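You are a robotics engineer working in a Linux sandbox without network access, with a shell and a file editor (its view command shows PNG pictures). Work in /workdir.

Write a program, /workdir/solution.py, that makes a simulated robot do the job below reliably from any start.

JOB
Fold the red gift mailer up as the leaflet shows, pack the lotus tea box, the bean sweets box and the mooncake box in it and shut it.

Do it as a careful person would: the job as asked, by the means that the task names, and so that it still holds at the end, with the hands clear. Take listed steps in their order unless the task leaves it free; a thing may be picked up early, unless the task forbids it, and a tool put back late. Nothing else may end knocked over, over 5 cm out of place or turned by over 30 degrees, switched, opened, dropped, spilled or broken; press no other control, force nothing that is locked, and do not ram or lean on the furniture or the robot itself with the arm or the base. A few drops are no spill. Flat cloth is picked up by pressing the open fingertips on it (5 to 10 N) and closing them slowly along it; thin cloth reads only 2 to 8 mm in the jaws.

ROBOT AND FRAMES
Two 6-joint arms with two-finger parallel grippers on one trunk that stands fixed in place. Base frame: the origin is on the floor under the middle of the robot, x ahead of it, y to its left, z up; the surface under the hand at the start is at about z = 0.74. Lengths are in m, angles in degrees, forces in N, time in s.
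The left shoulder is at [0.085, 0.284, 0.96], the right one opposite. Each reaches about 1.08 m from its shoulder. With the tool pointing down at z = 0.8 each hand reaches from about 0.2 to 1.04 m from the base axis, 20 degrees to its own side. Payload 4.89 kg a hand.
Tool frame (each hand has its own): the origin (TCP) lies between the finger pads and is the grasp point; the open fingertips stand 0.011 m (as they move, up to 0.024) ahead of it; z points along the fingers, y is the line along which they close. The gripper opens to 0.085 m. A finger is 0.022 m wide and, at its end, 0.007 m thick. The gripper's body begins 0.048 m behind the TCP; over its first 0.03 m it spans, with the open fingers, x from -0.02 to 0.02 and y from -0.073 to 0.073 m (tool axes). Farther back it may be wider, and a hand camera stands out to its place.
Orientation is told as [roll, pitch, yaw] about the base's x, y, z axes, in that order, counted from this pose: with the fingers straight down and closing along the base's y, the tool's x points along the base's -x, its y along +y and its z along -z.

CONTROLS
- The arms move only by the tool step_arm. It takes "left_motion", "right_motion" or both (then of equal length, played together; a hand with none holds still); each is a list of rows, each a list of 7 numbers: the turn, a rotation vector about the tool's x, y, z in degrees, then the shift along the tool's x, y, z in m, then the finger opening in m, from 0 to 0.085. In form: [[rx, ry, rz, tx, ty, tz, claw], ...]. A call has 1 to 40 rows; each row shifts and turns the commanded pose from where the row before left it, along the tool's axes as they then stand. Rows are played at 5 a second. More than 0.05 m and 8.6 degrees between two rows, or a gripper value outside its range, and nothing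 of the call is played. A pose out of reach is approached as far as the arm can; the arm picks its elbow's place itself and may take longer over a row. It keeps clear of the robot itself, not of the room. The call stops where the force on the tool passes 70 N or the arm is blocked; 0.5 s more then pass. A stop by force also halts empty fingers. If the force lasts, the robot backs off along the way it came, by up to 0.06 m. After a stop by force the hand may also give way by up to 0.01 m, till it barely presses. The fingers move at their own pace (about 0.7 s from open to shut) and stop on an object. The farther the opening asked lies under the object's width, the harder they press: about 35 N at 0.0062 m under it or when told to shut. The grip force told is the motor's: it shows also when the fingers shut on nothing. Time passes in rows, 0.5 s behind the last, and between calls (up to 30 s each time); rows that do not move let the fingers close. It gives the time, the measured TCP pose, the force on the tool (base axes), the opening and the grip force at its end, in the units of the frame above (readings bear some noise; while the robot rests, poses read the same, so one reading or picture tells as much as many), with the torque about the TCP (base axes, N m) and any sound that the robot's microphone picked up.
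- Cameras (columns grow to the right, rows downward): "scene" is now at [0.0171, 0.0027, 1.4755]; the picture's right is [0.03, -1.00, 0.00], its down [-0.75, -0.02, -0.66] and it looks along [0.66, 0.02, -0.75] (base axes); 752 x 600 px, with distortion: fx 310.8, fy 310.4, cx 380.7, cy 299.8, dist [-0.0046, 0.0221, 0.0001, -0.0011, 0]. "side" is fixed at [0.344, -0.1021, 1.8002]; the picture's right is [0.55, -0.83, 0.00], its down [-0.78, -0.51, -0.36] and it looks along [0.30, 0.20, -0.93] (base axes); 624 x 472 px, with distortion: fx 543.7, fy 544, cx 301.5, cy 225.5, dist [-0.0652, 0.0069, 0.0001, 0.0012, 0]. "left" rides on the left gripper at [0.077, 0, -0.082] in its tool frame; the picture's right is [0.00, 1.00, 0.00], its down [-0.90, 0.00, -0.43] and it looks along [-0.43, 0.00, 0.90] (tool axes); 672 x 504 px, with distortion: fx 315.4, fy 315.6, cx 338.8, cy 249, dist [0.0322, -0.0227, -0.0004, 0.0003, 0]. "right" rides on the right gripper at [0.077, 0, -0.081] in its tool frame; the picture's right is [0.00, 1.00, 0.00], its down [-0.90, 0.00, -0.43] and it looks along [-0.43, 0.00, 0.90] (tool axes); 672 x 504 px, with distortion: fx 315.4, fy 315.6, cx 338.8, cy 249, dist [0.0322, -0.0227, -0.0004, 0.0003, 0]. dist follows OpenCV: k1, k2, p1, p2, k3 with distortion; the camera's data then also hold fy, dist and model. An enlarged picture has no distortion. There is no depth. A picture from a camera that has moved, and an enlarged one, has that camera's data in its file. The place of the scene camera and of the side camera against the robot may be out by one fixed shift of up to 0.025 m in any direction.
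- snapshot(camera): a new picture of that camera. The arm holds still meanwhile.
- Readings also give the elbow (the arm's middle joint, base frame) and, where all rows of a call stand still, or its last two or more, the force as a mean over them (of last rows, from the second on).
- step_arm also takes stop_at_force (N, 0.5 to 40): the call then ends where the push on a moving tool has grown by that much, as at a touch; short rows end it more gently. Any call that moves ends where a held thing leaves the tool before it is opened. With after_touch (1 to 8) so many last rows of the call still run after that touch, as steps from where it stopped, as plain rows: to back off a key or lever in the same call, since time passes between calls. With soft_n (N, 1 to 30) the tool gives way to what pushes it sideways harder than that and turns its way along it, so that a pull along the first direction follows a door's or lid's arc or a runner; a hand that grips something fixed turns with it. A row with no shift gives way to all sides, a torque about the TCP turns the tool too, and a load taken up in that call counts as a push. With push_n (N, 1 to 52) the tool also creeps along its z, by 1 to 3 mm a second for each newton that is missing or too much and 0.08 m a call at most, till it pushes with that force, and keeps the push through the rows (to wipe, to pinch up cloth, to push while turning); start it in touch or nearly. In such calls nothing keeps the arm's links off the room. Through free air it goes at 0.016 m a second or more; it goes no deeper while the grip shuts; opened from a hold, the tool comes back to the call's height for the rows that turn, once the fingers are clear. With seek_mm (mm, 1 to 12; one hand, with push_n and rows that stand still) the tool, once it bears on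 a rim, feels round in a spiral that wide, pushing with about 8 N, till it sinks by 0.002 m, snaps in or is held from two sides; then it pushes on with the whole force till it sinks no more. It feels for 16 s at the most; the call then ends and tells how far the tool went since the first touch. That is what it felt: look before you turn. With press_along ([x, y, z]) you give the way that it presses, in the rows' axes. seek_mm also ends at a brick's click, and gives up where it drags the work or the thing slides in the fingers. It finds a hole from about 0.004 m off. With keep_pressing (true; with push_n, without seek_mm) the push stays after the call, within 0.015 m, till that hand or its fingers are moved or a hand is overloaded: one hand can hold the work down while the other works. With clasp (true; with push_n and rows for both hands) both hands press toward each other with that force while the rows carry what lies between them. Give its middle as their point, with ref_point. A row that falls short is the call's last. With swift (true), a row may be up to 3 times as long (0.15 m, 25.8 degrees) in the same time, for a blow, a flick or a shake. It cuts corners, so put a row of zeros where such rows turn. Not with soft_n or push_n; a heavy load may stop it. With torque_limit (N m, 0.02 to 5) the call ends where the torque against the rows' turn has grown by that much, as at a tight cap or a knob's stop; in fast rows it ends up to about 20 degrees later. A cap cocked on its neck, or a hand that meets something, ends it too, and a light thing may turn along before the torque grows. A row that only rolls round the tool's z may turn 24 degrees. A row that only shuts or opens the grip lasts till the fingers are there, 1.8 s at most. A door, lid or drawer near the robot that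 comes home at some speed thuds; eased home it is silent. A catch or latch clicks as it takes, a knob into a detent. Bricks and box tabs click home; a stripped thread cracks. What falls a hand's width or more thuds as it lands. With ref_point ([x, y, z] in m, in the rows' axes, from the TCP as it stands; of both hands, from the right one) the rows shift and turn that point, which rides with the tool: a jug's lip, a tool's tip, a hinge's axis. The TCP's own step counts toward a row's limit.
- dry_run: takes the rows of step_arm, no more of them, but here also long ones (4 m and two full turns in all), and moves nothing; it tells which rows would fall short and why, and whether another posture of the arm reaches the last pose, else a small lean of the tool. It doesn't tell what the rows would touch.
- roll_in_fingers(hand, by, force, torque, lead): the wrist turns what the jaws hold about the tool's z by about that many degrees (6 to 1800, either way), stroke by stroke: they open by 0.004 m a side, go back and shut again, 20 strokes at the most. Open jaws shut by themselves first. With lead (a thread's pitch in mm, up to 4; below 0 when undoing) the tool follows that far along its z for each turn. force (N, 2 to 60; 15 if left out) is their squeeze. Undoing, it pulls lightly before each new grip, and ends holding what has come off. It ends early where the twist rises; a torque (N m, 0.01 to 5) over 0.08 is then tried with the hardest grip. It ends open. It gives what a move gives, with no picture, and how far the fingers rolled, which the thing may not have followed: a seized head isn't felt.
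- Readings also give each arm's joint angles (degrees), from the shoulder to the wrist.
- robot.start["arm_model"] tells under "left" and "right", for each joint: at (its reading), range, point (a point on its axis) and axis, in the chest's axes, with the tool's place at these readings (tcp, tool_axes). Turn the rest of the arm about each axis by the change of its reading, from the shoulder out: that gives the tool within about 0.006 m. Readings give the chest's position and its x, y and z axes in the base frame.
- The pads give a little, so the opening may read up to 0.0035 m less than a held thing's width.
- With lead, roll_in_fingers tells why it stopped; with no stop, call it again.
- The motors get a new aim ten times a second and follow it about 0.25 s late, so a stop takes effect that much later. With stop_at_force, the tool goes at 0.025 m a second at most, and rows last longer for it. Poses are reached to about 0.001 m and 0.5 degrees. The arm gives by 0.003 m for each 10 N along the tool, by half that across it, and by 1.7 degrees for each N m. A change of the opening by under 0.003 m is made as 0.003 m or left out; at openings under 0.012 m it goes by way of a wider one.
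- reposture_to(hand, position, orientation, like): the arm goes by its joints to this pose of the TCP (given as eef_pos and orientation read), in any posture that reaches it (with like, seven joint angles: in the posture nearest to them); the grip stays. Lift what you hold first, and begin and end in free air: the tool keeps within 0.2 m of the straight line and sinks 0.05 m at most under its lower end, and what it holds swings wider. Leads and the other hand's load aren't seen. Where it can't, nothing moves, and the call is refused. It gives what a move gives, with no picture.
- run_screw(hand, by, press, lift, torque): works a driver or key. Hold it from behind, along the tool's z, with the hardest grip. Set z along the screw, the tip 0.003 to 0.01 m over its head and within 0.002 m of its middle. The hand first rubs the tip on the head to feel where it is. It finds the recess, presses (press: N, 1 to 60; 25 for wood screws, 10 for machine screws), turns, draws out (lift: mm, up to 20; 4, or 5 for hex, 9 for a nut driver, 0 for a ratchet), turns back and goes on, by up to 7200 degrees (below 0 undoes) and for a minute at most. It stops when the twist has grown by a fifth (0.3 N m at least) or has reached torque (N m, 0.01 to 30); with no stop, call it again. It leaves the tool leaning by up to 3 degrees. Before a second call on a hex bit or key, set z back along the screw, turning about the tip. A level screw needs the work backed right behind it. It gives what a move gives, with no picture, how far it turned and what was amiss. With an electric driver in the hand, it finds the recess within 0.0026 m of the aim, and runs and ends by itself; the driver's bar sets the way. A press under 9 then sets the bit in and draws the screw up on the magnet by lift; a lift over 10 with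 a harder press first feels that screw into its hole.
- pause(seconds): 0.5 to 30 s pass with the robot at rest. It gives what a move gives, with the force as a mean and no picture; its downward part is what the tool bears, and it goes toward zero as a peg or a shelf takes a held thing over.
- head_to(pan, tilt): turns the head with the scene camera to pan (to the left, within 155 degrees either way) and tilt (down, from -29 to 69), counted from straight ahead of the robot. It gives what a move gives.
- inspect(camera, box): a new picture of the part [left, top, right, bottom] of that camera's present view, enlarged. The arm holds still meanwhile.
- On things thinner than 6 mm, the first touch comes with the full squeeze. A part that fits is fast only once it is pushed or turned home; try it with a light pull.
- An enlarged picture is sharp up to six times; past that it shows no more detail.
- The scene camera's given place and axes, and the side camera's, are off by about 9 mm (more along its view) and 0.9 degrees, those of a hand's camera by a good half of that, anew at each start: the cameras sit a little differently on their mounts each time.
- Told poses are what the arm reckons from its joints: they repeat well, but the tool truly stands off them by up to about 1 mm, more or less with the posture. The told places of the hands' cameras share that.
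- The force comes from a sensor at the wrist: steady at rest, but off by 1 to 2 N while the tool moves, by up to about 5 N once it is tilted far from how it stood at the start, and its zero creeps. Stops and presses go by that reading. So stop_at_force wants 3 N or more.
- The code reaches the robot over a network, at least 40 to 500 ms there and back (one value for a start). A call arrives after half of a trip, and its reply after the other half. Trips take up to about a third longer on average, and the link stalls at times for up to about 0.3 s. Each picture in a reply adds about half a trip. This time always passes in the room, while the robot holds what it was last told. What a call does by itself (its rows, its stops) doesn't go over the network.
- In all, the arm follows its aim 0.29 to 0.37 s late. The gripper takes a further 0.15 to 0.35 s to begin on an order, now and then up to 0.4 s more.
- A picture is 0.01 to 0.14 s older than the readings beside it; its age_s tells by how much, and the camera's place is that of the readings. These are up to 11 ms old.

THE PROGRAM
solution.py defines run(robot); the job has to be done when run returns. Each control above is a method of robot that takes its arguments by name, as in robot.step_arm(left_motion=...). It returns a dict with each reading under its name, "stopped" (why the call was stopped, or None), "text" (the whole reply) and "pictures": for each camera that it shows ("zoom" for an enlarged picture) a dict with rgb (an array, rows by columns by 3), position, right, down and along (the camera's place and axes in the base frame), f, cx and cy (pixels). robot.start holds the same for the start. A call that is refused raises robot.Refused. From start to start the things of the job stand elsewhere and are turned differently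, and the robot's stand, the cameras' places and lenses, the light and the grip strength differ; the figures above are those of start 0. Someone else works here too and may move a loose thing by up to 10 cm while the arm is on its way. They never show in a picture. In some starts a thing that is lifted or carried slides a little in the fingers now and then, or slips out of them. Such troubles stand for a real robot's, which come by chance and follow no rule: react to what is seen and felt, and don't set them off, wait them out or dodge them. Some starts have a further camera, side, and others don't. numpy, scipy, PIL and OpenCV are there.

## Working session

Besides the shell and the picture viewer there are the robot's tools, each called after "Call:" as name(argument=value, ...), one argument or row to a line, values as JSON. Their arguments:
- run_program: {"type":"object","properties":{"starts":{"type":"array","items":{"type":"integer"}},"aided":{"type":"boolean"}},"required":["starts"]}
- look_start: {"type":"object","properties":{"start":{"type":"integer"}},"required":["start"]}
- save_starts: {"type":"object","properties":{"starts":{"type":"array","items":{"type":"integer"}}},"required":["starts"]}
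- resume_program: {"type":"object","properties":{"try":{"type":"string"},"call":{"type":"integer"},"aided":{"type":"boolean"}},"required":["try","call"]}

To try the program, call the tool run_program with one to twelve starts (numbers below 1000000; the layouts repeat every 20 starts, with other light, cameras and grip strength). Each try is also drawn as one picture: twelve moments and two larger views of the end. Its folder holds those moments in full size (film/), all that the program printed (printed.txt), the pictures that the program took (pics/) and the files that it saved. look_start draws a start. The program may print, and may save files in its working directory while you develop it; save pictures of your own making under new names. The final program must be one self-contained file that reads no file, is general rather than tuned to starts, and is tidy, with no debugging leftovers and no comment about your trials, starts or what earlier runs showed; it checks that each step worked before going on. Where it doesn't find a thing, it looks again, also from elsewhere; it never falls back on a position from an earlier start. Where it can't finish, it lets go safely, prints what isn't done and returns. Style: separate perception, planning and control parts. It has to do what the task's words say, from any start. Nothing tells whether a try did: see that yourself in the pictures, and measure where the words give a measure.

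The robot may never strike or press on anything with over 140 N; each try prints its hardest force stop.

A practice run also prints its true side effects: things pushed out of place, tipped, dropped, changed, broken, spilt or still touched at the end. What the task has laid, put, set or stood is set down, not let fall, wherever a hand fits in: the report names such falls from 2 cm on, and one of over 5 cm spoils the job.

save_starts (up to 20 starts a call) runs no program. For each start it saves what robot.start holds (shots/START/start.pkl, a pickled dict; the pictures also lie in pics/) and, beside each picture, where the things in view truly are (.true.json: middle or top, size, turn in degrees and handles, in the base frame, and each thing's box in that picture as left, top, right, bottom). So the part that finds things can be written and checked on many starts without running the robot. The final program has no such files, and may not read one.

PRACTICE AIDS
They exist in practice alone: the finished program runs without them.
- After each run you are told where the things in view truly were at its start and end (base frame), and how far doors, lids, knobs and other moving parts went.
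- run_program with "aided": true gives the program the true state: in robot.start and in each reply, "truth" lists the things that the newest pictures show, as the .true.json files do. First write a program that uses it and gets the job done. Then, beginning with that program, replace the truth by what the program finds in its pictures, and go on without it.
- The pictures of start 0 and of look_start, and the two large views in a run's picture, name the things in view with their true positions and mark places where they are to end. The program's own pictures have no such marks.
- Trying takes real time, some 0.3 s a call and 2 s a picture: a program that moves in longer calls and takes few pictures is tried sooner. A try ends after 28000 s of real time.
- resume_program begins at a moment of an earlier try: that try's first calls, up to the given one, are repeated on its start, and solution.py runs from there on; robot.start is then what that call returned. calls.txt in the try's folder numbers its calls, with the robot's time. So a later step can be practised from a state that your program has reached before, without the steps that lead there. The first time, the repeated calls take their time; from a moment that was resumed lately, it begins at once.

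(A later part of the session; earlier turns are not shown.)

View /tmp/s.png

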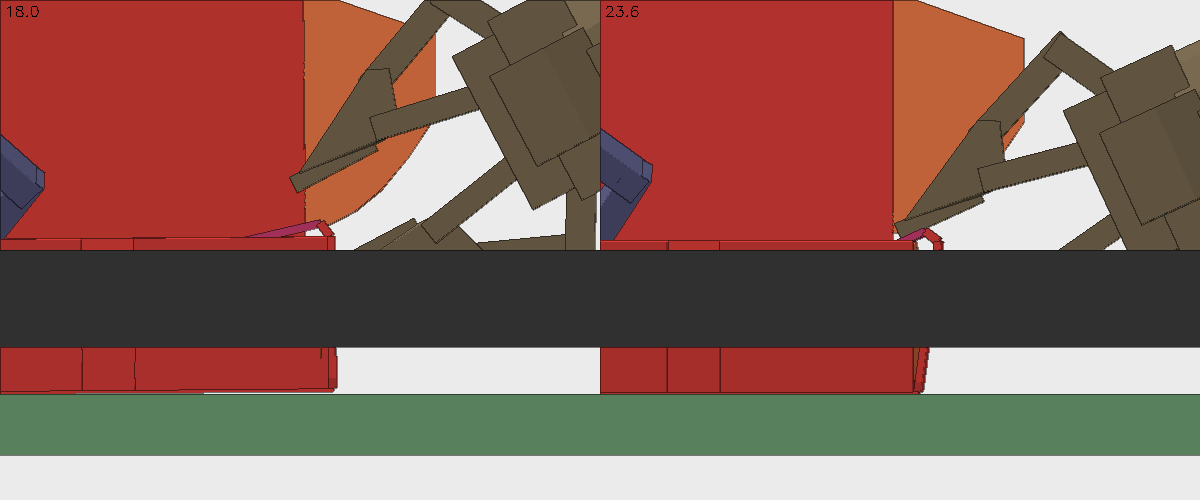

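```bash
cd /workdir; ls; wc -l src/*.py; ls dev; ls runs | tail -20
```

```text
dev
pics
runs
shots
solution.py
src
start0
  154 src/a_head.py
   97 src/b_model.py
  436 src/c_vision.py
  228 src/d_plan.py
  128 src/e_control.py
  590 src/f_job.py
 1633 total
build.py
cam.py
e1.py
e2.py
e3.py
e4.py
e5.py
e6.py
e7.py
geo0.py
lib0.py
logs.sh
mkres.py
off.py
sids.py
sim.py
st.py
vt.py
x1.py
x2.py
x3.py
x4.py
x5.py
x6.py
x7.py
x8.py
x_dev.py
x_res.py
x_truth.py
026_start44
026_start45
026_start46
026_start47
026_start49
026_start51
027_start41
027_start53
027_start54
027_start56
027_start57
027_start59
027_start60
027_start61
027_start62
027_start63
027_start64
027_start65
028_start41
028_start64
```

```bash
cd /workdir; cat src/f_job.py
```

```text
# ----------------------------------------------------------------------- job

class Job:
    """The steps of the job.  Each begins and ends with the hands standing by, and tells whether it worked."""

    def __init__(self, robot):
        self.robot, self.arms, self.sight = robot, Arms(robot), Sight(robot)
        self.overview = []       # pictures of the whole table
        self.failures = 0        # of the step in hand
        self.load = None         # the hand that holds a box, and the pose in which it took it
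        self.to_do = [
            ("find the mailer", self.survey),
            ("move the boxes out of the way", self.clear_space),
            ("fold up the back wall", self.raise_back_wall),
            ("fold up the front wall", self.raise_front_wall),
            ("fold in the right ears", partial(self.fold_ears, RIGHT)),
            ("fold in the left ears", partial(self.fold_ears, LEFT)),
            ("roll the right wall over its ears", partial(self.roll_side, RIGHT)),
            ("roll the left wall over its ears", partial(self.roll_side, LEFT)),
            (f"pack the {LOTUS}", partial(self.pack_at_side, LOTUS, RIGHT)),
            (f"pack the {BEAN}", partial(self.pack_at_side, BEAN, LEFT)),
            (f"pack the {MOONCAKE}", partial(self.pack_between, MOONCAKE)),
            ("fold in the left wing", partial(self.fold_wing, LEFT)),
            ("fold in the right wing", partial(self.fold_wing, RIGHT)),
            ("fold in the tuck flap", self.crease_tuck),
            ("shut the lid", self.shut_lid)]

    def work(self):
        while self.to_do:
            self.arms.clicks = 0
            for self.failures in range(4):
                try:
                    if self.to_do[0][1]():
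                        break
                except Trouble as trouble:
                    print(f"Could not {self.to_do[0][0]}: {trouble}")
                    self.let_go()
                    if self.overview:
                        self.look()
            else:
                return
            self.to_do.pop(0)

    def let_go(self):
        """Put back what is held, and draw both hands back and up."""
        arms = self.arms
        if self.load:
            hand, pose = self.load
            high = shifted(pose, z=100)
            arms.move({hand: [shifted(arms.aim[hand], z=max(high[2] - arms.aim[hand][2], 0)), high]})
            self.set_down(hand, pose)
        for hand in HAND_NAME:
            loose = opened(arms.aim[hand], min(arms.aim[hand][6] + 12, 85))
            back = shifted(loose, *tool_axes(loose)[:, 2] * -45)
            rise = self.sight.state["z"] + 170 - back[2]
            if rise > -45:
                arms.move({hand: [loose] * 3 + [back, shifted(back, z=max(rise, 0))]}, step=25)

    # -- looking

    def both_to(self, frame, pose):
        self.arms.go({hand: frame.seen_from(hand)(pose) for hand in HAND_NAME})

    def stand_by(self, higher=0):
        frame = Frame(self.sight.mailer().origin, self.sight.table.yaw)
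        self.both_to(frame, shifted(STAND_BY, x=higher / 2, z=higher))
        self.arms.trim()

    def look(self, expected=None):
        for higher in (0, 90):
            self.stand_by(higher)
            if self.sight.look(expected or {}):
                return
        raise Trouble("the mailer cannot be made out")

    def survey(self):
        sight = self.sight
        for pan, tilt in ((0, 58), (20, 45), (-20, 45)):
            if sight.glance():
                break
            self.robot.head_to(pan=pan, tilt=tilt)
        else:
            raise Trouble("the table's edge is not in sight")
        x, y, _ = sight.table.local(sight.mailer().point((0, 40, 0)))
        frame, pictures = Frame(sight.table.point((x, 0, 0)), sight.table.yaw), []
        for pose in (pose_at((170, max(y - 30, 160), 200), -90, (25, 0), 85),
                     pose_at((150, np.clip(y, 110, 150), 170), 0, (8, 0), 85)):
            self.both_to(frame, pose)
            pictures += sight.hand_pictures()
        self.arms.trim()
        if not sight.calibrate(pictures):
            return False
        self.overview = pictures + self.look_round(380, 110)
        return True

    def look_round(self, x, y):
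        self.both_to(self.sight.table, pose_at((x, y, 260), -90, gap=85))
        return self.sight.hand_pictures()

    def look_inside(self, hand, *names):
        """The named boxes as they lie in the mailer; None for one that does not."""
        self.arms.go({hand: self.sight.mailer()(OVER_FLOOR)})
        picture = self.sight.picture(HAND_NAME[hand])
        return [self.sight.packed_box(name, picture) for name in names]

    def search_box(self, name):
        for x, y in ((380, 110), (210, 110), (450, 250), (230, 260)):
            box = self.sight.find_box(name, self.look_round(x, y))
            if box:
                return box
        self.stand_by()
        box, = self.look_inside(RIGHT, name)
        if not box:
            raise Trouble(f"the {name} is not in sight")
        return box

    # -- boxes

    def hand_for(self, box):
        return RIGHT if self.sight.table.local(box.origin)[0] > 0 else LEFT

    def pick(self, name, height=5):
        """Take hold of a box once two looks agree on it.  Returns the hand, or None if the box lies packed."""
        arms, sight = self.arms, self.sight
        before = None
        for _ in range(10):
            box = sight.boxes.get(name) or self.search_box(name)
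            if sight.inside(box):
                return None
            hand = self.hand_for(box)
            if not (before and box.agrees_with(before)):
                self.travel(hand, with_gap(shifted(grasp(hand, box, height), z=70), 85))
                before = box
                if not sight.find_box(name, [sight.picture(HAND_NAME[hand])]):
                    arms.go({hand: shifted(arms.aim[hand], z=110)})
                continue
            before = None
            if not box.lies_flat():
                self.lay_flat(hand, box)
            elif self.take(hand, box, height, spare=30):
                return hand
        raise Trouble(f"the {name} cannot be grasped")

    def take(self, hand, box, height, spare):
        """Come down on a box with the jaws `spare` wider than it, and shut them on it."""
        arms, pose = self.arms, grasp(hand, box, height)
        ready = opened(pose, min(box.size[0] + spare, 85))
        arms.go({hand: [shifted(ready, z=45), shifted(ready, z=28)]})
        if not arms.move({hand: ready}, step=5, stop_at_force=7):
            arms.grip(hand, box.size[0] + 6)
            arms.grip(hand, pose[6])
            if arms.holds(hand, box.size[0]):
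                self.load = hand, pose
                return True
        arms.grip(hand, ready[6])
        arms.go({hand: shifted(arms.aim[hand], z=70)})
        return False

    def travel(self, hand, pose):
        """Go to a pose over the table, coming down on it from above if the way is long."""
        now = self.arms.aim[hand]
        if np.linalg.norm((pose - now)[:2]) < 70:
            return self.arms.go({hand: pose})
        level = self.sight.state["z"] + 120
        self.arms.go({hand: [shifted(p, z=max(level - p[2], 0)) for p in (now, pose)] + [pose]})

    def lay_flat(self, hand, box):
        """Tip over a box that stands on an edge, toward the robot."""
        way = box.axes[:, 0] * -np.sign(box.axes[0, 0])
        touch = with_gap(grasp(hand, box, box.size[2] - 6), 0)
        start, end = (shifted(touch, *way * by) for by in (-box.size[0] / 2 - 20, 0.5 * box.size[2]))
        self.arms.go({hand: [shifted(start, z=45), start]})
        self.arms.go({hand: [end, shifted(end, z=60)]}, step=10)

    def carry(self, name, hand, path):
        """Carry the held box along the path; False if it gets lost on the way."""
        why = self.arms.move({hand: path}, step=30, carrying=True)
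        if self.lost(name, hand):
            return False
        if why:
            raise Trouble(f"a move was cut short: {why}")
        return True

    def lost(self, name, hand):
        """Whether the box has left the fingers; if so, the hand draws up."""
        if self.arms.holds(hand, BOX_SIZE[name][0]):
            return False
        print(f"The {name} slipped out of the fingers.")
        self.load = self.sight.boxes[name] = None
        self.arms.go({hand: shifted(self.arms.aim[hand], z=70)})
        return True

    def lower(self, hand, pose):
        """Feel down to the pose; returns how far above it the hand was stopped."""
        self.arms.move({hand: shifted(pose, z=8)}, step=5, carrying=True, stop_at_force=5)
        if self.arms.aim[hand][2] < pose[2] + 9:
            self.arms.move({hand: pose}, step=2, carrying=True, stop_at_force=5)
        return self.arms.aim[hand][2] - pose[2]

    def release(self, hand):
        self.arms.grip(hand, self.arms.aim[hand][6] + 10)
        self.load = None
        self.arms.go({hand: [shifted(self.arms.aim[hand], z=rise) for rise in (20, 75)]})

    def set_down(self, hand, pose):
        self.lower(hand, shifted(pose, z=-0.5))
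        self.release(hand)

    def clear_space(self):
        sight = self.sight
        for name in BOX_SIZE:
            if name not in sight.boxes:
                sight.find_box(name, self.overview)
        for name in BOX_SIZE:
            for _ in range(4):
                box = sight.boxes[name] or self.search_box(name)
                if not in_the_way(box.origin, sight.state, sight.table):
                    break
                self.park(name)
            else:
                return False
        self.look_round(300, 110)
        self.look()
        return True

    def park(self, name):
        sight = self.sight
        hand = self.pick(name)
        others = [box for key, box in sight.boxes.items() if box and key != name]
        spots = parking_spots(sight.boxes[name], others, sight.state, sight.table)
        spot = next((spot for spot in spots if any(bare(picture, spot, 60) for picture in self.overview)), None)
        if spot is None:
            raise Trouble(f"there is no free place for the {name}")
        pose = self.load[1]
        place = regrasped(pose, spot + (0, 0, 5), 180)
        if self.carry(name, hand, [shifted(pose, z=40), shifted(place, z=40), shifted(place, z=15)]):
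            self.set_down(hand, place)
            self.arms.go({hand: opened(self.arms.aim[hand], 85)})
            sight.find_box(name, [sight.picture(HAND_NAME[hand])])

    def put_in(self, name, x, height, above_floor=0):
        """Bring a box into the mailer at x, gripped `height` above its underside."""
        arms, sight = self.arms, self.sight
        for _ in range(5):
            hand = self.pick(name, height)
            if hand is None:
                return
            pose, f = self.load[1], sight.mailer()
            place = regrasped(pose, f.point((x, 2, CARD + height + above_floor)), f.yaw - 90)
            arms.go({-hand: f.seen_from(-hand)(STAND_BY)})
            way = [regrasped(pose, f.point(spot), f.yaw - 90) for spot in way_over_wall(hand, x, height)]
            seated = self.carry(name, hand, [shifted(pose, z=45), *way]) and self.seat(name, hand, place)
            if not seated:
                self.stand_by()
            box, = self.look_inside(hand, name)
            if box and not seated and has_room(box, f) and self.take(hand, box, height, spare=10):
                self.load = hand, pose
                place = regrasped(arms.aim[hand], place[:3], place[3])
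                if self.carry(name, hand, [shifted(arms.aim[hand], z=12), shifted(place, z=12)]):
                    self.seat(name, hand, place)
            self.look()
            if box:
                return

    def seat(self, name, hand, place):
        """Lower the held box to its place, feeling for a way past what it meets, and let go of it."""
        arms = self.arms
        for aside in (0, 3, -3):
            if aside:
                arms.go({hand: shifted(arms.aim[hand], z=8)}, step=8)
            short = self.lower(hand, shifted(place, *self.sight.mailer().axes[:, 0] * aside))
            if self.lost(name, hand):
                return False
            if short < 6:
                break
        self.release(hand)
        return True

    def pack_at_side(self, name, side):
        """Set a box down near the middle, where the hand has room, and push it to its side."""
        arms, width = self.arms, BOX_SIZE[name][0]
        self.put_in(name, side * (44.5 - width / 2), 5)
        fist = FIST
        for _ in range(3):
            box, = self.look_inside(side, name)
            if not box:
                break
            f = self.sight.mailer().seen_from(side)
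            x, y, _ = f.local(box.origin)
            reach = f.local(box.corners())[:, 0].max()
            if reach > OUTER_FACE - 2.5:
                break
            start = pose_at((x - width / 2 - FIST - 3.5, y, CARD + 5), -90)
            end = pose_at((OUTER_FACE - width - fist, y, CARD + 5), -90)
            arms.go({side: f([shifted(start, z=70), shifted(start, z=28)])})
            if self.lower(side, f(start)) < 5:
                arms.go({side: f(end)}, step=6)
                fist -= 2
            arms.go({side: [shifted(arms.aim[side], *f.axes @ (-3, 0, rise)) for rise in (0, 60)]})
        self.look()
        return box is not None

    def pack_between(self, name):
        """Lower the last box into the slot between the others, as far as the fingers go."""
        viewer = RIGHT if self.failures % 2 else LEFT
        self.stand_by()
        right, left = self.look_inside(viewer, LOTUS, BEAN)
        f = self.sight.mailer()
        if not (right and left):
            return False
        slot = f.local(right.corners())[:, 0].min(), f.local(left.corners())[:, 0].max()
        self.stand_by()
        self.put_in(name, np.clip(np.mean(slot), -20, 20), 11, above_floor=10.5)
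        packed = all(self.look_inside(viewer, *BOX_SIZE))
        self.look()
        return packed

    # -- folding

    def drag_to(self, goal, within):
        """Drag the card with two fingertips till it lies at the goal, `within` so much along its y."""
        arms, sight = self.arms, self.sight
        for _ in range(12):
            x, y, _ = goal.local(sight.mailer().origin)
            if abs(x) < 15 and abs(y) < within and abs(wrap(sight.mailer().yaw - goal.yaw)) < 2.5:
                return
            place = next_place(sight.mailer(), sight.table, goal)
            paths = drag_stroke(sight.mailer(), sight.table, place)
            arms.go({hand: [shifted(path[0], z=z) for z in (100, 25, 3)] for hand, path in paths.items()})
            arms.press({hand: path[0] for hand, path in paths.items()}, 11)
            arms.go({hand: [shifted(pose, z=arms.aim[hand][2] - path[0][2]) for pose in path[1:]]
                     for hand, path in paths.items()}, step=15)
            arms.go({hand: [shifted(arms.aim[hand], z=z) for z in (15, 100)] for hand in paths})
            sight.expect_at(place)
            self.look()
        raise Trouble("the card does not follow the fingers")

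    def raise_back_wall(self):
        self.drag_to(edge_place(self.sight.table), 3)
        arms, f = self.arms, self.sight.mailer()
        hold, aside = pressing(-30, 12, 180, (-15, -15)), pressing(-150, -26, 180, (-28, 0), 34)
        arms.go({LEFT: f([levering(120), levering(12)]),
                 RIGHT: f([shifted(under_lid(10, 110), z=120), under_lid(10, 110)])})
        arms.go({LEFT: f(levering(-6))}, step=6)
        arms.go({RIGHT: f(under_lid(10))}, step=20)
        arms.go({LEFT: f([levering(z) for z in (-2, 2, 25)] + [shifted(hold, z=z) for z in (30, 12, 3)])})
        arms.press({LEFT: f(hold)}, 18)
        arms.go({RIGHT: f([under_lid(a) for a in (*steps(10, 80, 9), *steps(80, 36, 11))])})
        arms.go({LEFT: f([shifted(hold, z=20), shifted(aside, z=20), shifted(aside, z=3)])})
        arms.press({LEFT: f(aside)}, 18)
        arms.go({RIGHT: f([under_lid(a) for a in steps(36, 146, 9)])})
        arms.wait(4)
        arms.go({RIGHT: f([under_lid(a) for a in steps(146, 70, 10)] + [under_lid(70, 190)])})
        arms.go({LEFT: f(shifted(aside, z=40))})
        self.look({"back wall": 72})
        return self.sight.angle("back wall") > 60

    def raise_front_wall(self):
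        self.drag_to(edge_place(self.sight.table), 4)
        arms, f = self.arms, self.sight.mailer()
        hold, start, end = pressing(28, 12, -90, (35, 0)), under_front_wall(-22, 56), under_front_wall(70)
        arms.go({LEFT: f([shifted(start, y=-42, z=120), shifted(start, y=-42, z=40), shifted(start, y=-14), start]),
                 RIGHT: f([shifted(hold, x=60, y=-20, z=150), shifted(hold, z=30), shifted(hold, z=3)])})
        arms.press({RIGHT: f(hold)}, 18)
        for first, last in ((-22, 20), (20, 60), (60, 140)):
            arms.go({LEFT: f([under_front_wall(a, blend(a, (-22, 56), (60, 50))) for a in steps(first, last, 8)])})
        arms.wait(4)
        arms.go({LEFT: f([under_front_wall(a) for a in steps(140, 70, 10)] + [shifted(end, z=60)])})
        arms.go({LEFT: f(shifted(end, x=-60, z=90)), RIGHT: f([shifted(hold, z=30), shifted(hold, x=40, z=100)])})
        self.look({"front wall": 76})
        return self.sight.angle("front wall") > 60

    def fold_ears(self, side):
        arms, sight = self.arms, self.sight
        self.drag_to(work_place(sight.table), 15)
        f, hold = sight.mailer().seen_from(side), pressing(-25, 0, 180, (-28, -3))
        ears = {end: f"{HAND_NAME[side]} {wall} ear" for end, wall in ((-1, "front"), (1, "back"))}
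        arms.go({-side: f([shifted(hold, x=-40, y=-20, z=110), shifted(hold, z=30), shifted(hold, z=3)]),
                 side: f(pose_at((190, -100, 130), -90, (45, 0)))})
        arms.press({-side: f(hold)}, 18)
        for end, ear in ears.items():
            if sight.angle(ear) > 68:
                continue
            push = partial(behind_ear, end, sight.angle(PANELS[ear].parent))
            arms.go({side: f([shifted(push(-28), x=60, z=70), push(-28)])})
            arms.go({side: f([push(a) for a in steps(-28, 146, 12)])})
            arms.wait(3)
            arms.go({side: f([push(a) for a in steps(146, 62, 17)]
                             + [shifted(push(62), x=25, y=end * 8, z=25), shifted(push(62), x=80, z=80)])})
        arms.go({-side: f([shifted(hold, z=30), shifted(hold, x=-40, y=-20, z=110)])})
        self.look(dict.fromkeys(ears.values(), 83))
        return all(sight.angle(ear) > 68 for ear in ears.values())

    def stand_walls_upright(self, hand, leans):
        """Press down the ears on the hand's side, which rights the front and the back wall.

        Returns the path on which the hand lets go.
        """
        arms, f = self.arms, self.sight.mailer().seen_from(hand)
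        arms.go({hand: f([shifted(on_ears(leans), x=20, z=70), shifted(on_ears(leans), z=8)])})
        arms.press({hand: f(on_ears(leans))}, 10)
        depth = f(on_ears(leans))[2] - arms.aim[hand][2]
        for share in (0.28, 0.55, 0.8, 1):
            arms.go({hand: f(shifted(on_ears(blend(share, (0, leans), (1, NEARLY_UPRIGHT))), z=-depth))}, step=5)
        return f([shifted(on_ears(NEARLY_UPRIGHT), z=25), shifted(on_ears(NEARLY_UPRIGHT), x=25, y=-15, z=70)])

    def hold_far_side(self, side):
        """Pinch the other side's ears or wall, and return the path on which the hand lets go."""
        f, pinch = self.sight.mailer().seen_from(side), pinching_far_side()
        ready = with_gap(pinch, 30)
        way_in = [shifted(ready, y=-40, z=110), shifted(ready, y=-24, z=60), ready]
        self.arms.go({-side: f(way_in)})
        self.arms.go({-side: f(pinch)})
        return f(way_in[::-1])

    def pull_ears_down(self, hand, by):
        """Draw the pinched ears down, which rights the front and the back wall by about a degree a millimetre."""
        goal = self.arms.pose(hand)[2] - by
        for _ in range(5):
            missing = self.arms.pose(hand)[2] - goal
            if missing < 0.5 or self.arms.force(hand)[2] > 35:
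                break
            self.arms.go({hand: shifted(self.arms.aim[hand], z=-missing)}, step=2)
        self.arms.adopt_measured(hand)
        self.arms.go({hand: self.arms.aim[hand]})

    def roll_side(self, side):
        arms, sight, f = self.arms, self.sight, self.sight.mailer().seen_from(side)
        outer, top, inner, *ears = (f"{HAND_NAME[side]} {part}" for part in
                                    ("outer wall", "wall top", "inner wall", "front ear", "back ear"))
        first_side = f"{HAND_NAME[-side]} outer wall" not in sight.fixed
        if sight.angle(inner):
            away = self.hold_far_side(side)
            if first_side:
                self.pull_ears_down(-side, 9 if sight.angle(outer) < 75 else 3)
            self.raise_side_again(side)
        else:
            if first_side:
                self.stand_walls_upright(side, RESTING_LEANS)
            away = self.hold_far_side(side)
            self.raise_side(side)
        sight.state.update({top: 88, inner: 92})
        self.latch_side(side, ease_hold=not first_side)
        arms.go({side: f(shifted(ON_SIDE, x=30, y=-30, z=70)), -side: away})
        if arms.clicks:
            sight.lock({outer: 90, top: 88, inner: 92, **dict.fromkeys(ears, 90)})
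            self.look({"front wall": 87, "back wall": 86})
        else:
            self.look({outer: 50, top: 45, inner: 70})
        return arms.clicks > 0

    def raise_side(self, side):
        """Tilt the mailer to get a finger under the side wall, lift the wall and roll it over the ears."""
        arms, f, start = self.arms, self.sight.mailer().seen_from(side), under_side(8)
        arms.go({side: [shifted(arms.aim[side], z=25), *f([shifted(start, x=34, z=z) for z in (90, 25)])]})
        arms.go({side: f(shifted(start, x=32)), -side: f([pinching_far_side(3), pinching_far_side(6)])}, step=8)
        arms.go({side: f(start)}, step=15)
        arms.go({side: f([under_side(a) for a in (14, 20, 26, 32)]),
                 -side: f([pinching_far_side(tilt) for tilt in (4, 2, 0, 0)])})
        for first, last in ((32, 60), (60, 90)):
            arms.go({side: f([under_side(a) for a in steps(first, last, 6)])})
        for first, last in ((105, 120), (120, 150), (150, 180), (180, 200), (200, 220)):
            arms.go({side: f([over_side(a) for a in steps(first, last, 10)])})
            if abs(arms.force(side)[2]) > 25:
                raise Trouble("the inner wall is caught")

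    def raise_side_again(self, side):
        """Stand up a rolled wall that has not latched, crease its top afresh and get the jaws round it."""
        arms, f, start = self.arms, self.sight.mailer().seen_from(side), outside_wall(35, 50, 85)
        arms.go({side: f([shifted(start, x=60, z=80), shifted(start, x=45, z=10), start])})
        arms.go({side: f([outside_wall(a, 50, 85) for a in steps(35, 90, 8)])})
        for pose in (outside_wall(90, 55, 68), outside_wall(90, 60, 50), on_wall_top(12)):
            arms.go({side: f(pose)}, step=4)
        arms.press({side: f(on_wall_top())}, 26)
        arms.grip(-side, 15)
        arms.press({side: f(on_wall_top())}, 26)
        arms.go({-side: f(with_gap(pinching_far_side(), 15))})
        arms.grip(-side, 0)
        arms.wait(2)
        arms.go({side: f(on_wall_top(12))}, step=10)
        for lean, gap in ((50, 48), (35, 64), (20, 58), (8, 54)):
            arms.go({side: f(outside_wall(90, lean, gap))}, step=10)

    def latch_side(self, side, ease_hold):
        """Close the jaws on the double wall and press it down till its two tabs click into the floor."""
        arms, f = self.arms, self.sight.mailer().seen_from(side)
        for lean, closed in ((15, 12.5), (20, 12.5), (24, 13.5), (20, 14.5)):
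            for share, gap in ((0.5, 52), (1, 29 + lean), (1, 20 + lean), (0.65, 25), (0.25, 17), (0, 8)):
                arms.go({side: f(astride_side(share * lean, gap))}, step=8)
            if arms.pose(side)[6] < closed:
                break
        if ease_hold:
            arms.grip(-side, 13)     # lets the front wall settle out of the way
        self.work_tabs_in(side)
        arms.grip(side, 30)
        arms.go({side: f([ROUND_SIDE, shifted(ROUND_SIDE, z=65)])}, step=25)
        for force in (15, 24, 33):
            arms.go({side: f([shifted(ON_SIDE, z=z) for z in (29, 4)])})
            arms.press({side: f(ON_SIDE)}, force)
            arms.go({side: f(shifted(ON_SIDE, z=29))})
            if arms.clicks >= 2:
                break

    def work_tabs_in(self, side):
        """Squeeze the double wall lower and lower down, which brings its tabs over their slots."""
        arms, f = self.arms, self.sight.mailer().seen_from(side)
        loose = max(arms.pose(side)[6] + 2.5, 14)
        for gap, depth in ((loose, 32), (loose, 46), (5, 46), (13, 47), (13, 54), (5, 54), (14, 55)):
            arms.move({side: f([astride_side(0, gap, depth)] * 2)}, step=8)

    def hold_front_wall(self, hand):
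        """Pinch the front wall, and return the path on which the hand lets go of it."""
        f = self.sight.mailer().seen_from(-hand)
        pinch = pose_at((28, -HALF_DEPTH, 40), 180, (-30, 0))
        ready = with_gap(pinch, 22)
        way_in = [shifted(ready, x=-110, y=-15, z=105), shifted(ready, x=-26, z=45), ready]
        self.arms.go({hand: f(way_in)})
        self.arms.go({hand: f([pinch] * 4 + [shifted(pinch, z=-3)])})
        return f([ready] + way_in[::-1])

    def fold_wing(self, side):
        arms, f, wing = self.arms, self.sight.mailer().seen_from(side), f"{HAND_NAME[side]} lid wing"
        peak = WING_PEAKS[self.sight.angle(wing) > 60]
        away, start = self.hold_front_wall(-side), behind_wing(-25)
        arms.go({side: f([pose_at((200, -20, 150), 0, (45, 0)), shifted(start, x=70, z=30),
                          shifted(start, x=35, z=15), start])})
        for first, last in ((-25, 30), (30, 90), (90, 125), (125, peak)):
            arms.go({side: f([behind_wing(a) for a in steps(first, last, 8)])})
        arms.wait(4)
        arms.go({side: f([behind_wing(a) for a in steps(peak, 75, 10)]
                         + [shifted(behind_wing(75), x=50, z=30), pose_at((180, -40, 170), 0, (40, 0), 44)])})
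        arms.go({-side: away})
        self.look({wing: 90, "lid": self.sight.angle("lid")})
        return self.sight.angle(wing) > 86

    def crease_tuck(self):
        arms, f = self.arms, self.sight.mailer()
        away = self.hold_front_wall(LEFT)
        arms.go({RIGHT: f([pose_at((150, -20, 270), 0, (25, 0), 40), holding_tuck(0, 40, 60), holding_tuck(0, 40)])})
        arms.go({RIGHT: f(holding_tuck(0))})
        arms.go({RIGHT: f([holding_tuck(a) for a in steps(0, 84, 6)])})
        arms.wait(2)
        arms.go({RIGHT: f([holding_tuck(a) for a in steps(84, 46, 7)] + [holding_tuck(46, 30)] * 3
                          + [holding_tuck(46, 30, 50), pose_at((170, -60, 240), -45, (25, 0), 60)])})
        arms.go({LEFT: away})
        self.look({"tuck flap": 45, "lid": self.sight.angle("lid")})
        return self.sight.angle("tuck flap") > 30

    def shut_lid(self):
        arms, sight, f = self.arms, self.sight, self.sight.mailer()
        start, rest = sight.angle("back wall") + sight.angle("lid") - 90, sight.angle("tuck flap")
        start, touch = min(start, 60), on_tuck(min(start, 60), rest)
        arms.go({RIGHT: f([pose_at((150, -30, max(touch[2] + 60, 200)), -30, (12, 0), 46), shifted(touch, y=10, z=60),
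                           shifted(touch, z=6)]),
                 LEFT: f([pose_at((-200, -20, 140), 150, (-42, 0)), shifted(BACKSTOP, x=-190, y=25, z=70),
                          shifted(BACKSTOP, y=20)])})
        for first, last in ((0, 0.22), (0.22, 0.44), (0.44, 0.66), (0.66, 0.84), (0.84, 1)):
            shares = steps(first, last, 0.022)
            angles = [(blend(u, (0, start), (1, 69)), blend(u, (0, rest), (0.2, 70), (0.35, 100), (0.65, 112)))
                      for u in shares]
            arms.go({RIGHT: f([on_tuck(lid, tuck) for lid, tuck in angles]),
                     LEFT: f([shifted(BACKSTOP, y=blend(u, (0.14, 20), (0.29, 0))) for u in shares])}, step=8)
            if np.linalg.norm(arms.force(RIGHT)) > 16:
                raise Trouble("the lid is caught")
        for lid, gap in ((72, 52), (75, 58), (78, 64)):
            arms.go({RIGHT: f(on_lid(lid, gap))})
        for first, last in ((78, 84), (84, 90), (90, 95)):
            arms.go({RIGHT: f([on_lid(a, 64) for a in steps(first, last, 2)])}, step=8)
        arms.wait(6)
        arms.go({RIGHT: f([on_lid(a, 64) for a in steps(95, 78, 4)] + [shifted(on_lid(78, 64), x=20, z=60)]),
                 LEFT: f([shifted(BACKSTOP, y=14, z=5)])}, step=10)
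        arms.go({LEFT: f([shifted(BACKSTOP, x=-60, y=24, z=70), shifted(BACKSTOP, x=-170, z=110)])})
        arms.wait(5)
        self.look({"lid": 90, "tuck flap": 90})
        return sight.angle("lid") > 84


def run(robot):
    job = Job(robot)
    try:
        job.work()
    except (Trouble, robot.Refused) as trouble:
        print(f"Stopped: {trouble}")
        job.let_go()
    if job.to_do:
        print("Not done: " + ", ".join(what for what, _ in job.to_do))
    else:
        print("The mailer is folded, packed and shut.")
```

```bash
cd /workdir; cat src/d_plan.py
```

```text
# ------------------------------------------------------------------ planning
#
# Poses at the mailer are planned in its own frame and for its right side.  Card springs
# back by about a third, so each crease is folded well past the angle that it is to keep.

DOWN = np.array([0.0, 0.0, -1.0])
STAND_BY = pose_at((170, -60, 170), -90, (25, 0), 85)
OVER_FLOOR = pose_at((0, -10, 100), -90, gap=85)
DRAG_PIVOT = (0, 10, 0)
OVERHANG = 42                # of the front wall over the table's edge, where a finger gets under it
OUTER_FACE = 72              # of the packed boxes, which leaves the lid's wings room beside them
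FIST = 12                    # half the thickness of the shut fingers, at a box's height
WING_PEAKS = (156, 164)      # to which a wing is folded at first, and again if it springs back too far
REACH_CENTRE = {LEFT: np.array([85, 420]), RIGHT: np.array([85, -420])}


def pressing(x, y, camera, lean, gap=0):
    return pose_pushing((x, y, CARD), DOWN, camera, lean, gap)


def edge_place(table):
    """Where the mailer's front wall stands out over the table's edge."""
    return Frame(table.point((0, HALF_DEPTH + HEIGHT - OVERHANG, 0)), table.yaw)


def work_place(table):
    """Where both hands get at the mailer from all sides."""
    return Frame(table.point((0, max(80, 578 - table.origin[0]), 0)), table.yaw)


def next_place(mailer, table, goal):
    """The goal or, while the blank has far to turn, a place on the way that keeps it near the edge."""
    def far_end(yaw):
        return max((panel.outline @ turn_z(yaw - table.yaw)[1]).max() for panel in PANELS.values())

    error = wrap(goal.yaw - mailer.yaw)
    if abs(error) < 40:
        return goal
    yaw = mailer.yaw + np.clip(error, -55, 55)
    x, y, _ = table.local(mailer.origin)
    depth = 430 - max(far_end(yaw), far_end(mailer.yaw))
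    return Frame(table.point((0, depth, 0)), mailer.yaw if y > depth + 70 or abs(x) > 60 else yaw)


def drag_stroke(mailer, table, goal):
    """The paths of the two fingertips that drag the card to the goal, allowing for their slip."""
    first = table.yaw + np.clip(wrap(mailer.yaw - table.yaw), -35, 35)
    error = wrap(goal.yaw - mailer.yaw)
    if abs(wrap(mailer.yaw - table.yaw)) > 35:
        first = table.yaw - 0.6 * error
    start, end = mailer.point(DRAG_PIVOT), goal.point(DRAG_PIVOT)
    frames = [Frame(start + 1.12 * (end - start) * u, first + 1.2 * error * u) for u in steps(0, 1, 0.125)]
    return {hand: [f.seen_from(hand)(pressing(110, 0, -90, (15, 0))) for f in frames] for hand in HAND_NAME}


def in_the_way(points, state, table, margin=0):
    """Which boxes standing at the points the blank or the folding hands would run into."""
    middle = table.point((0, 200, 0))
    way = table.point((0, 150, 0))[:2] - (state["x"], state["y"])
    swept = [covers({**state, "x": state["x"] + u * way[0], "y": state["y"] + u * way[1]}, points, 50 + margin)
             for u in steps(0, 1, 0.2)]
    return np.any(swept, 0) | (np.linalg.norm((points - middle)[..., :2], axis=-1) < 360 + margin)


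def parking_spots(box, others, state, table):
    """Places out of the way on the box's side of the table, the nearest first."""
    side = np.sign(table.local(box.origin)[0])
    spots = table.point([(side * x, y, 0) for x in steps(380, 580, 20) for y in steps(100, 400, 20)])
    free = ~in_the_way(spots, state, table, 30) & (spots[:, 0] < 820)
    for other in others:
        free &= np.linalg.norm(spots - other.origin, axis=1) > 125
    return sorted(spots[free], key=lambda spot: np.linalg.norm(spot - box.origin))


def reaching(hand, point, camera, gap):
    """A pose from above, leaning about the fingers' closing line as far as the arm's reach asks."""
    out = point[:2] - REACH_CENTRE[hand]
    side = np.array([cos(camera), sin(camera)])
    share = side @ out / np.linalg.norm(out)
    lean = np.clip((np.linalg.norm(out) + 0.2 * (point[2] - 740) - 855) / 4.3 / max(abs(share), 0.5), 0, 25)
    return pose_at(point, camera, -np.sign(share) * lean * side, gap)


def grasp(hand, box, height):
    """The pose that holds a box by its long sides, with the fingertips `height` above its underside."""
    camera = box.yaw + 90 + box.symmetry * round((90 + 15 * hand - box.yaw) / box.symmetry)
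    return reaching(hand, box.point((0, 0, height)), camera, box.size[0] - 3.3)


def regrasped(pose, spot, camera):
    """The pose that stands the box held in `pose` on another spot, with the camera turned to `camera`."""
    return pose_at(spot, camera, turn_z(camera - pose[3])[:2, :2] @ pose[4:6], pose[6])


def way_over_wall(side, x, height):
    """Where the fingertips go that bring a box, held `height` above its underside, low over a side wall to x."""
    over = HEIGHT + 14 + height
    return [(side * 240, -20, over), (side * 42, 0, over), (x, 2, max(30 + height, 38))]


def has_room(box, mailer):
    """Whether the hand fits round a long box that lies in the mailer."""
    return (box.lies_flat() and box.symmetry == 180 and abs(mailer.local(box.origin)[0]) < 26
            and abs(wrap(box.yaw - mailer.yaw, 180)) < 15)


def levering(z):
    """On the overhanging front wall: pressed down, it lifts the lid's end off the table."""
    return pose_pushing((-30, -106, z), DOWN, 180, (-15, 0))


def under_lid(angle, x=54, r=203):
    way = np.array([0, -sin(angle), cos(angle)])
    point = np.array([x, HALF_DEPTH + r * cos(angle), CARD / 2 + r * sin(angle)])
    return pose_pushing(point, way, 190, blend(angle, (30, (68, 14)), (100, (50, 0)), (146, (48, 14))))


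def under_front_wall(angle, r=50):
    way = np.array([0, sin(angle), cos(angle)])
    point = np.array([-24, -HALF_DEPTH - r * cos(angle), CARD / 2 + r * sin(angle)]) - way * CARD / 2
    lean = blend(angle, (20, (-12, -35)), (90, (-25, -12)))
    return pose_with_finger(point, (0, -1, 0), 180, lean, blend(angle, (20, 60), (70, 34)))


def behind_ear(end, wall, angle, r=38):
    """`end` is -1 for the front ear and 1 for the back one, and `wall` the angle of its wall."""
    way = np.array([-sin(angle), -end * cos(angle), 0])
    crease = np.array([90, end * (HALF_DEPTH + 22 * cos(wall)), 16])
    point = crease + [r * cos(angle), -end * r * sin(angle), 0] - way * CARD / 2
    return pose_pushing(point, way, -90, blend(angle, (-5, (48, 0)), (45, (40, -22 * (end > 0)))))


RESTING_LEANS = np.array([14.7, 17.0])      # of the front and the back wall, once they have sprung back
# Leans of the front and the back wall.  Leaning in, they would bar a side wall's way;
# leaning out far, they would lift it with their ears.
NEARLY_UPRIGHT = np.array([7.6, 3.6])


def on_ears(leans):
    """A fingertip low on each ear's sloping edge, with the front and the back wall leaning out by `leans`."""
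    along, up = 44, 49.9
    y = HALF_DEPTH + up * sin(leans) - along * cos(leans)
    z = CARD / 2 + up * cos(leans) + along * sin(leans)
    return pose_at((94, (y[1] - y[0]) / 2, z.mean()), 0, (0, 0), y.sum() - 2 * FINGER_THICKNESS)


def pinching_far_side(tilt=0):
    """Holding the other side's ears or wall, with the mailer tilted up about that side's foot."""
    return swung(pose_at((-90, 7, 16), -90, (0, -22)), np.array([-HALF_WIDTH, 0, 0]), (0, -1, 0), tilt)


def under_side(angle):
    r = blend(angle, (0, 119), (20, 112), (90, 106))
    way = np.array([-sin(angle), 0, cos(angle)])
    point = np.array([HALF_WIDTH + r * cos(angle), 0, CARD / 2 + r * sin(angle)]) - way * CARD / 2
    return pose_pushing(point, way, -90, (blend(angle, (20, 56), (90, 35)), 0), blend(angle, (40, 0), (90, 60)))


def over_side(angle, r=41):
    """The inner finger rolls the inner wall over the ears, while the outer one comes down outside."""
    way = np.array([-sin(angle), 0, cos(angle)])
    point = np.array([HALF_WIDTH - 5 + r * cos(angle), 0, HEIGHT + 3 + r * sin(angle)]) - way * CARD / 2
    pose = pose_with_finger(point, (-1, 0, 0), -90, (blend(angle, (90, 35), (180, 8), (215, 0)), 0), 60)
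    across = tool_axes(pose)[:, 1]
    return shifted(pose, *across * np.sign(across[0]) * blend(angle, (150, 7), (190, 0)))


def outside_wall(angle, lean, gap, r=52):
    """The outer fingertip on a side wall that has sprung back half rolled."""
    point = (HALF_WIDTH + r * cos(angle) + CARD / 2, 0, CARD / 2 + r * sin(angle))
    return pose_with_finger(point, (1, 0, 0), -90, (lean, 0), gap)


def on_wall_top(rise=0):
    """The upper pad on a side wall's top, while the lower fingertip keeps that wall upright."""
    return pose_with_finger((HALF_WIDTH - 9.5, 0, HEIGHT + CARD - 1 + rise), (-1, 0, 0), -90, (65, 0), 27)


def astride_side(lean, gap, depth=32):
    """The outer pad on the side wall's top, `depth` above its tip, with the hand leaning in.

    As the jaws close and the hand rights itself, the inner finger rises.  It thereby
    lifts the inner wall, whose tabs would otherwise wedge on the floor.
    """
    top = np.array([HALF_WIDTH + CARD / 2, 0, HEIGHT + CARD])
    return swung(pose_at(top - (max(gap, 9.5) / 2, 0, depth), -90, gap=gap), top, (0, -1, 0), lean)


ON_SIDE = pose_at((HALF_WIDTH - 3.5, 0, HEIGHT + CARD), -90)
ROUND_SIDE = pose_at((HALF_WIDTH, 0, 30), -90, gap=64)


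def behind_wing(angle, r=31):
    """One fingertip sweeps the wing round, while the other goes behind the lid to back it."""
    crease = np.array([82, HALF_DEPTH + 3, 102])
    way = np.array([-sin(angle), -cos(angle), 0])
    give = blend(angle, (-10, 0), (20, 16), (55, 16), (95, 6), (125, 0))     # of the lid, pulled forward
    point = crease + [r * cos(angle), -r * sin(angle) - give, 0] - way * CARD / 2
    front = pose_touching(point, way, (0, -1, 0), 0, (55, 0))[1]
    gap = blend(angle, (30, 0), (70, 1)) * (crease[1] + CARD / 2 + blend(angle, (110, 8), (140, 0)) - front)
    return pose_touching(point, way, (0, -1, 0), 0, (55, 0), max(gap, 0))


def holding_tuck(angle, gap=0, back=0):
    crease = np.array([0, HALF_DEPTH + 4, CARD / 2 + 172.8])
    pose = pose_at(crease + (22 + back * sin(25), 0, 30 + back * cos(25)), 0, (25, 0), gap)
    return swung(pose, crease, (1, 0, 0), angle)


LID_HINGE = np.array([0, HALF_DEPTH, CARD / 2 + 63.1])
BACKSTOP = pose_pushing((0, HALF_DEPTH - 1.5, 45), (0, -1, 0), 135, (-40, 28))


def on_tuck(lid, tuck, r=30):
    """The front fingertip on the tuck flap, which it keeps bent in while it brings the lid down."""
    way = -turn((1, 0, 0), lid + tuck)[:, 1]
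    point = LID_HINGE + turn((1, 0, 0), lid) @ (0, 0, 109.7) + turn((1, 0, 0), lid + tuck) @ (0, CARD / 2, r)
    give = blend(tuck, (60, 0), (100, 3.5))                                  # of the arms and the back wall
    return pose_touching(point + (0, give, 0), way, (0, -1, 0), 0, (0, -blend(lid, (15, 0), (69, 22))), 46)


def on_lid(lid, gap):
    """The rear fingertip on the lid."""
    point = LID_HINGE + turn((1, 0, 0), lid) @ (0, CARD / 2, 66)
    lean = (0, -blend(lid, (72, 18), (78, 5)))
    return pose_touching(point, -turn((1, 0, 0), lid)[:, 1], (0, 1, 0), 0, lean, gap)
```

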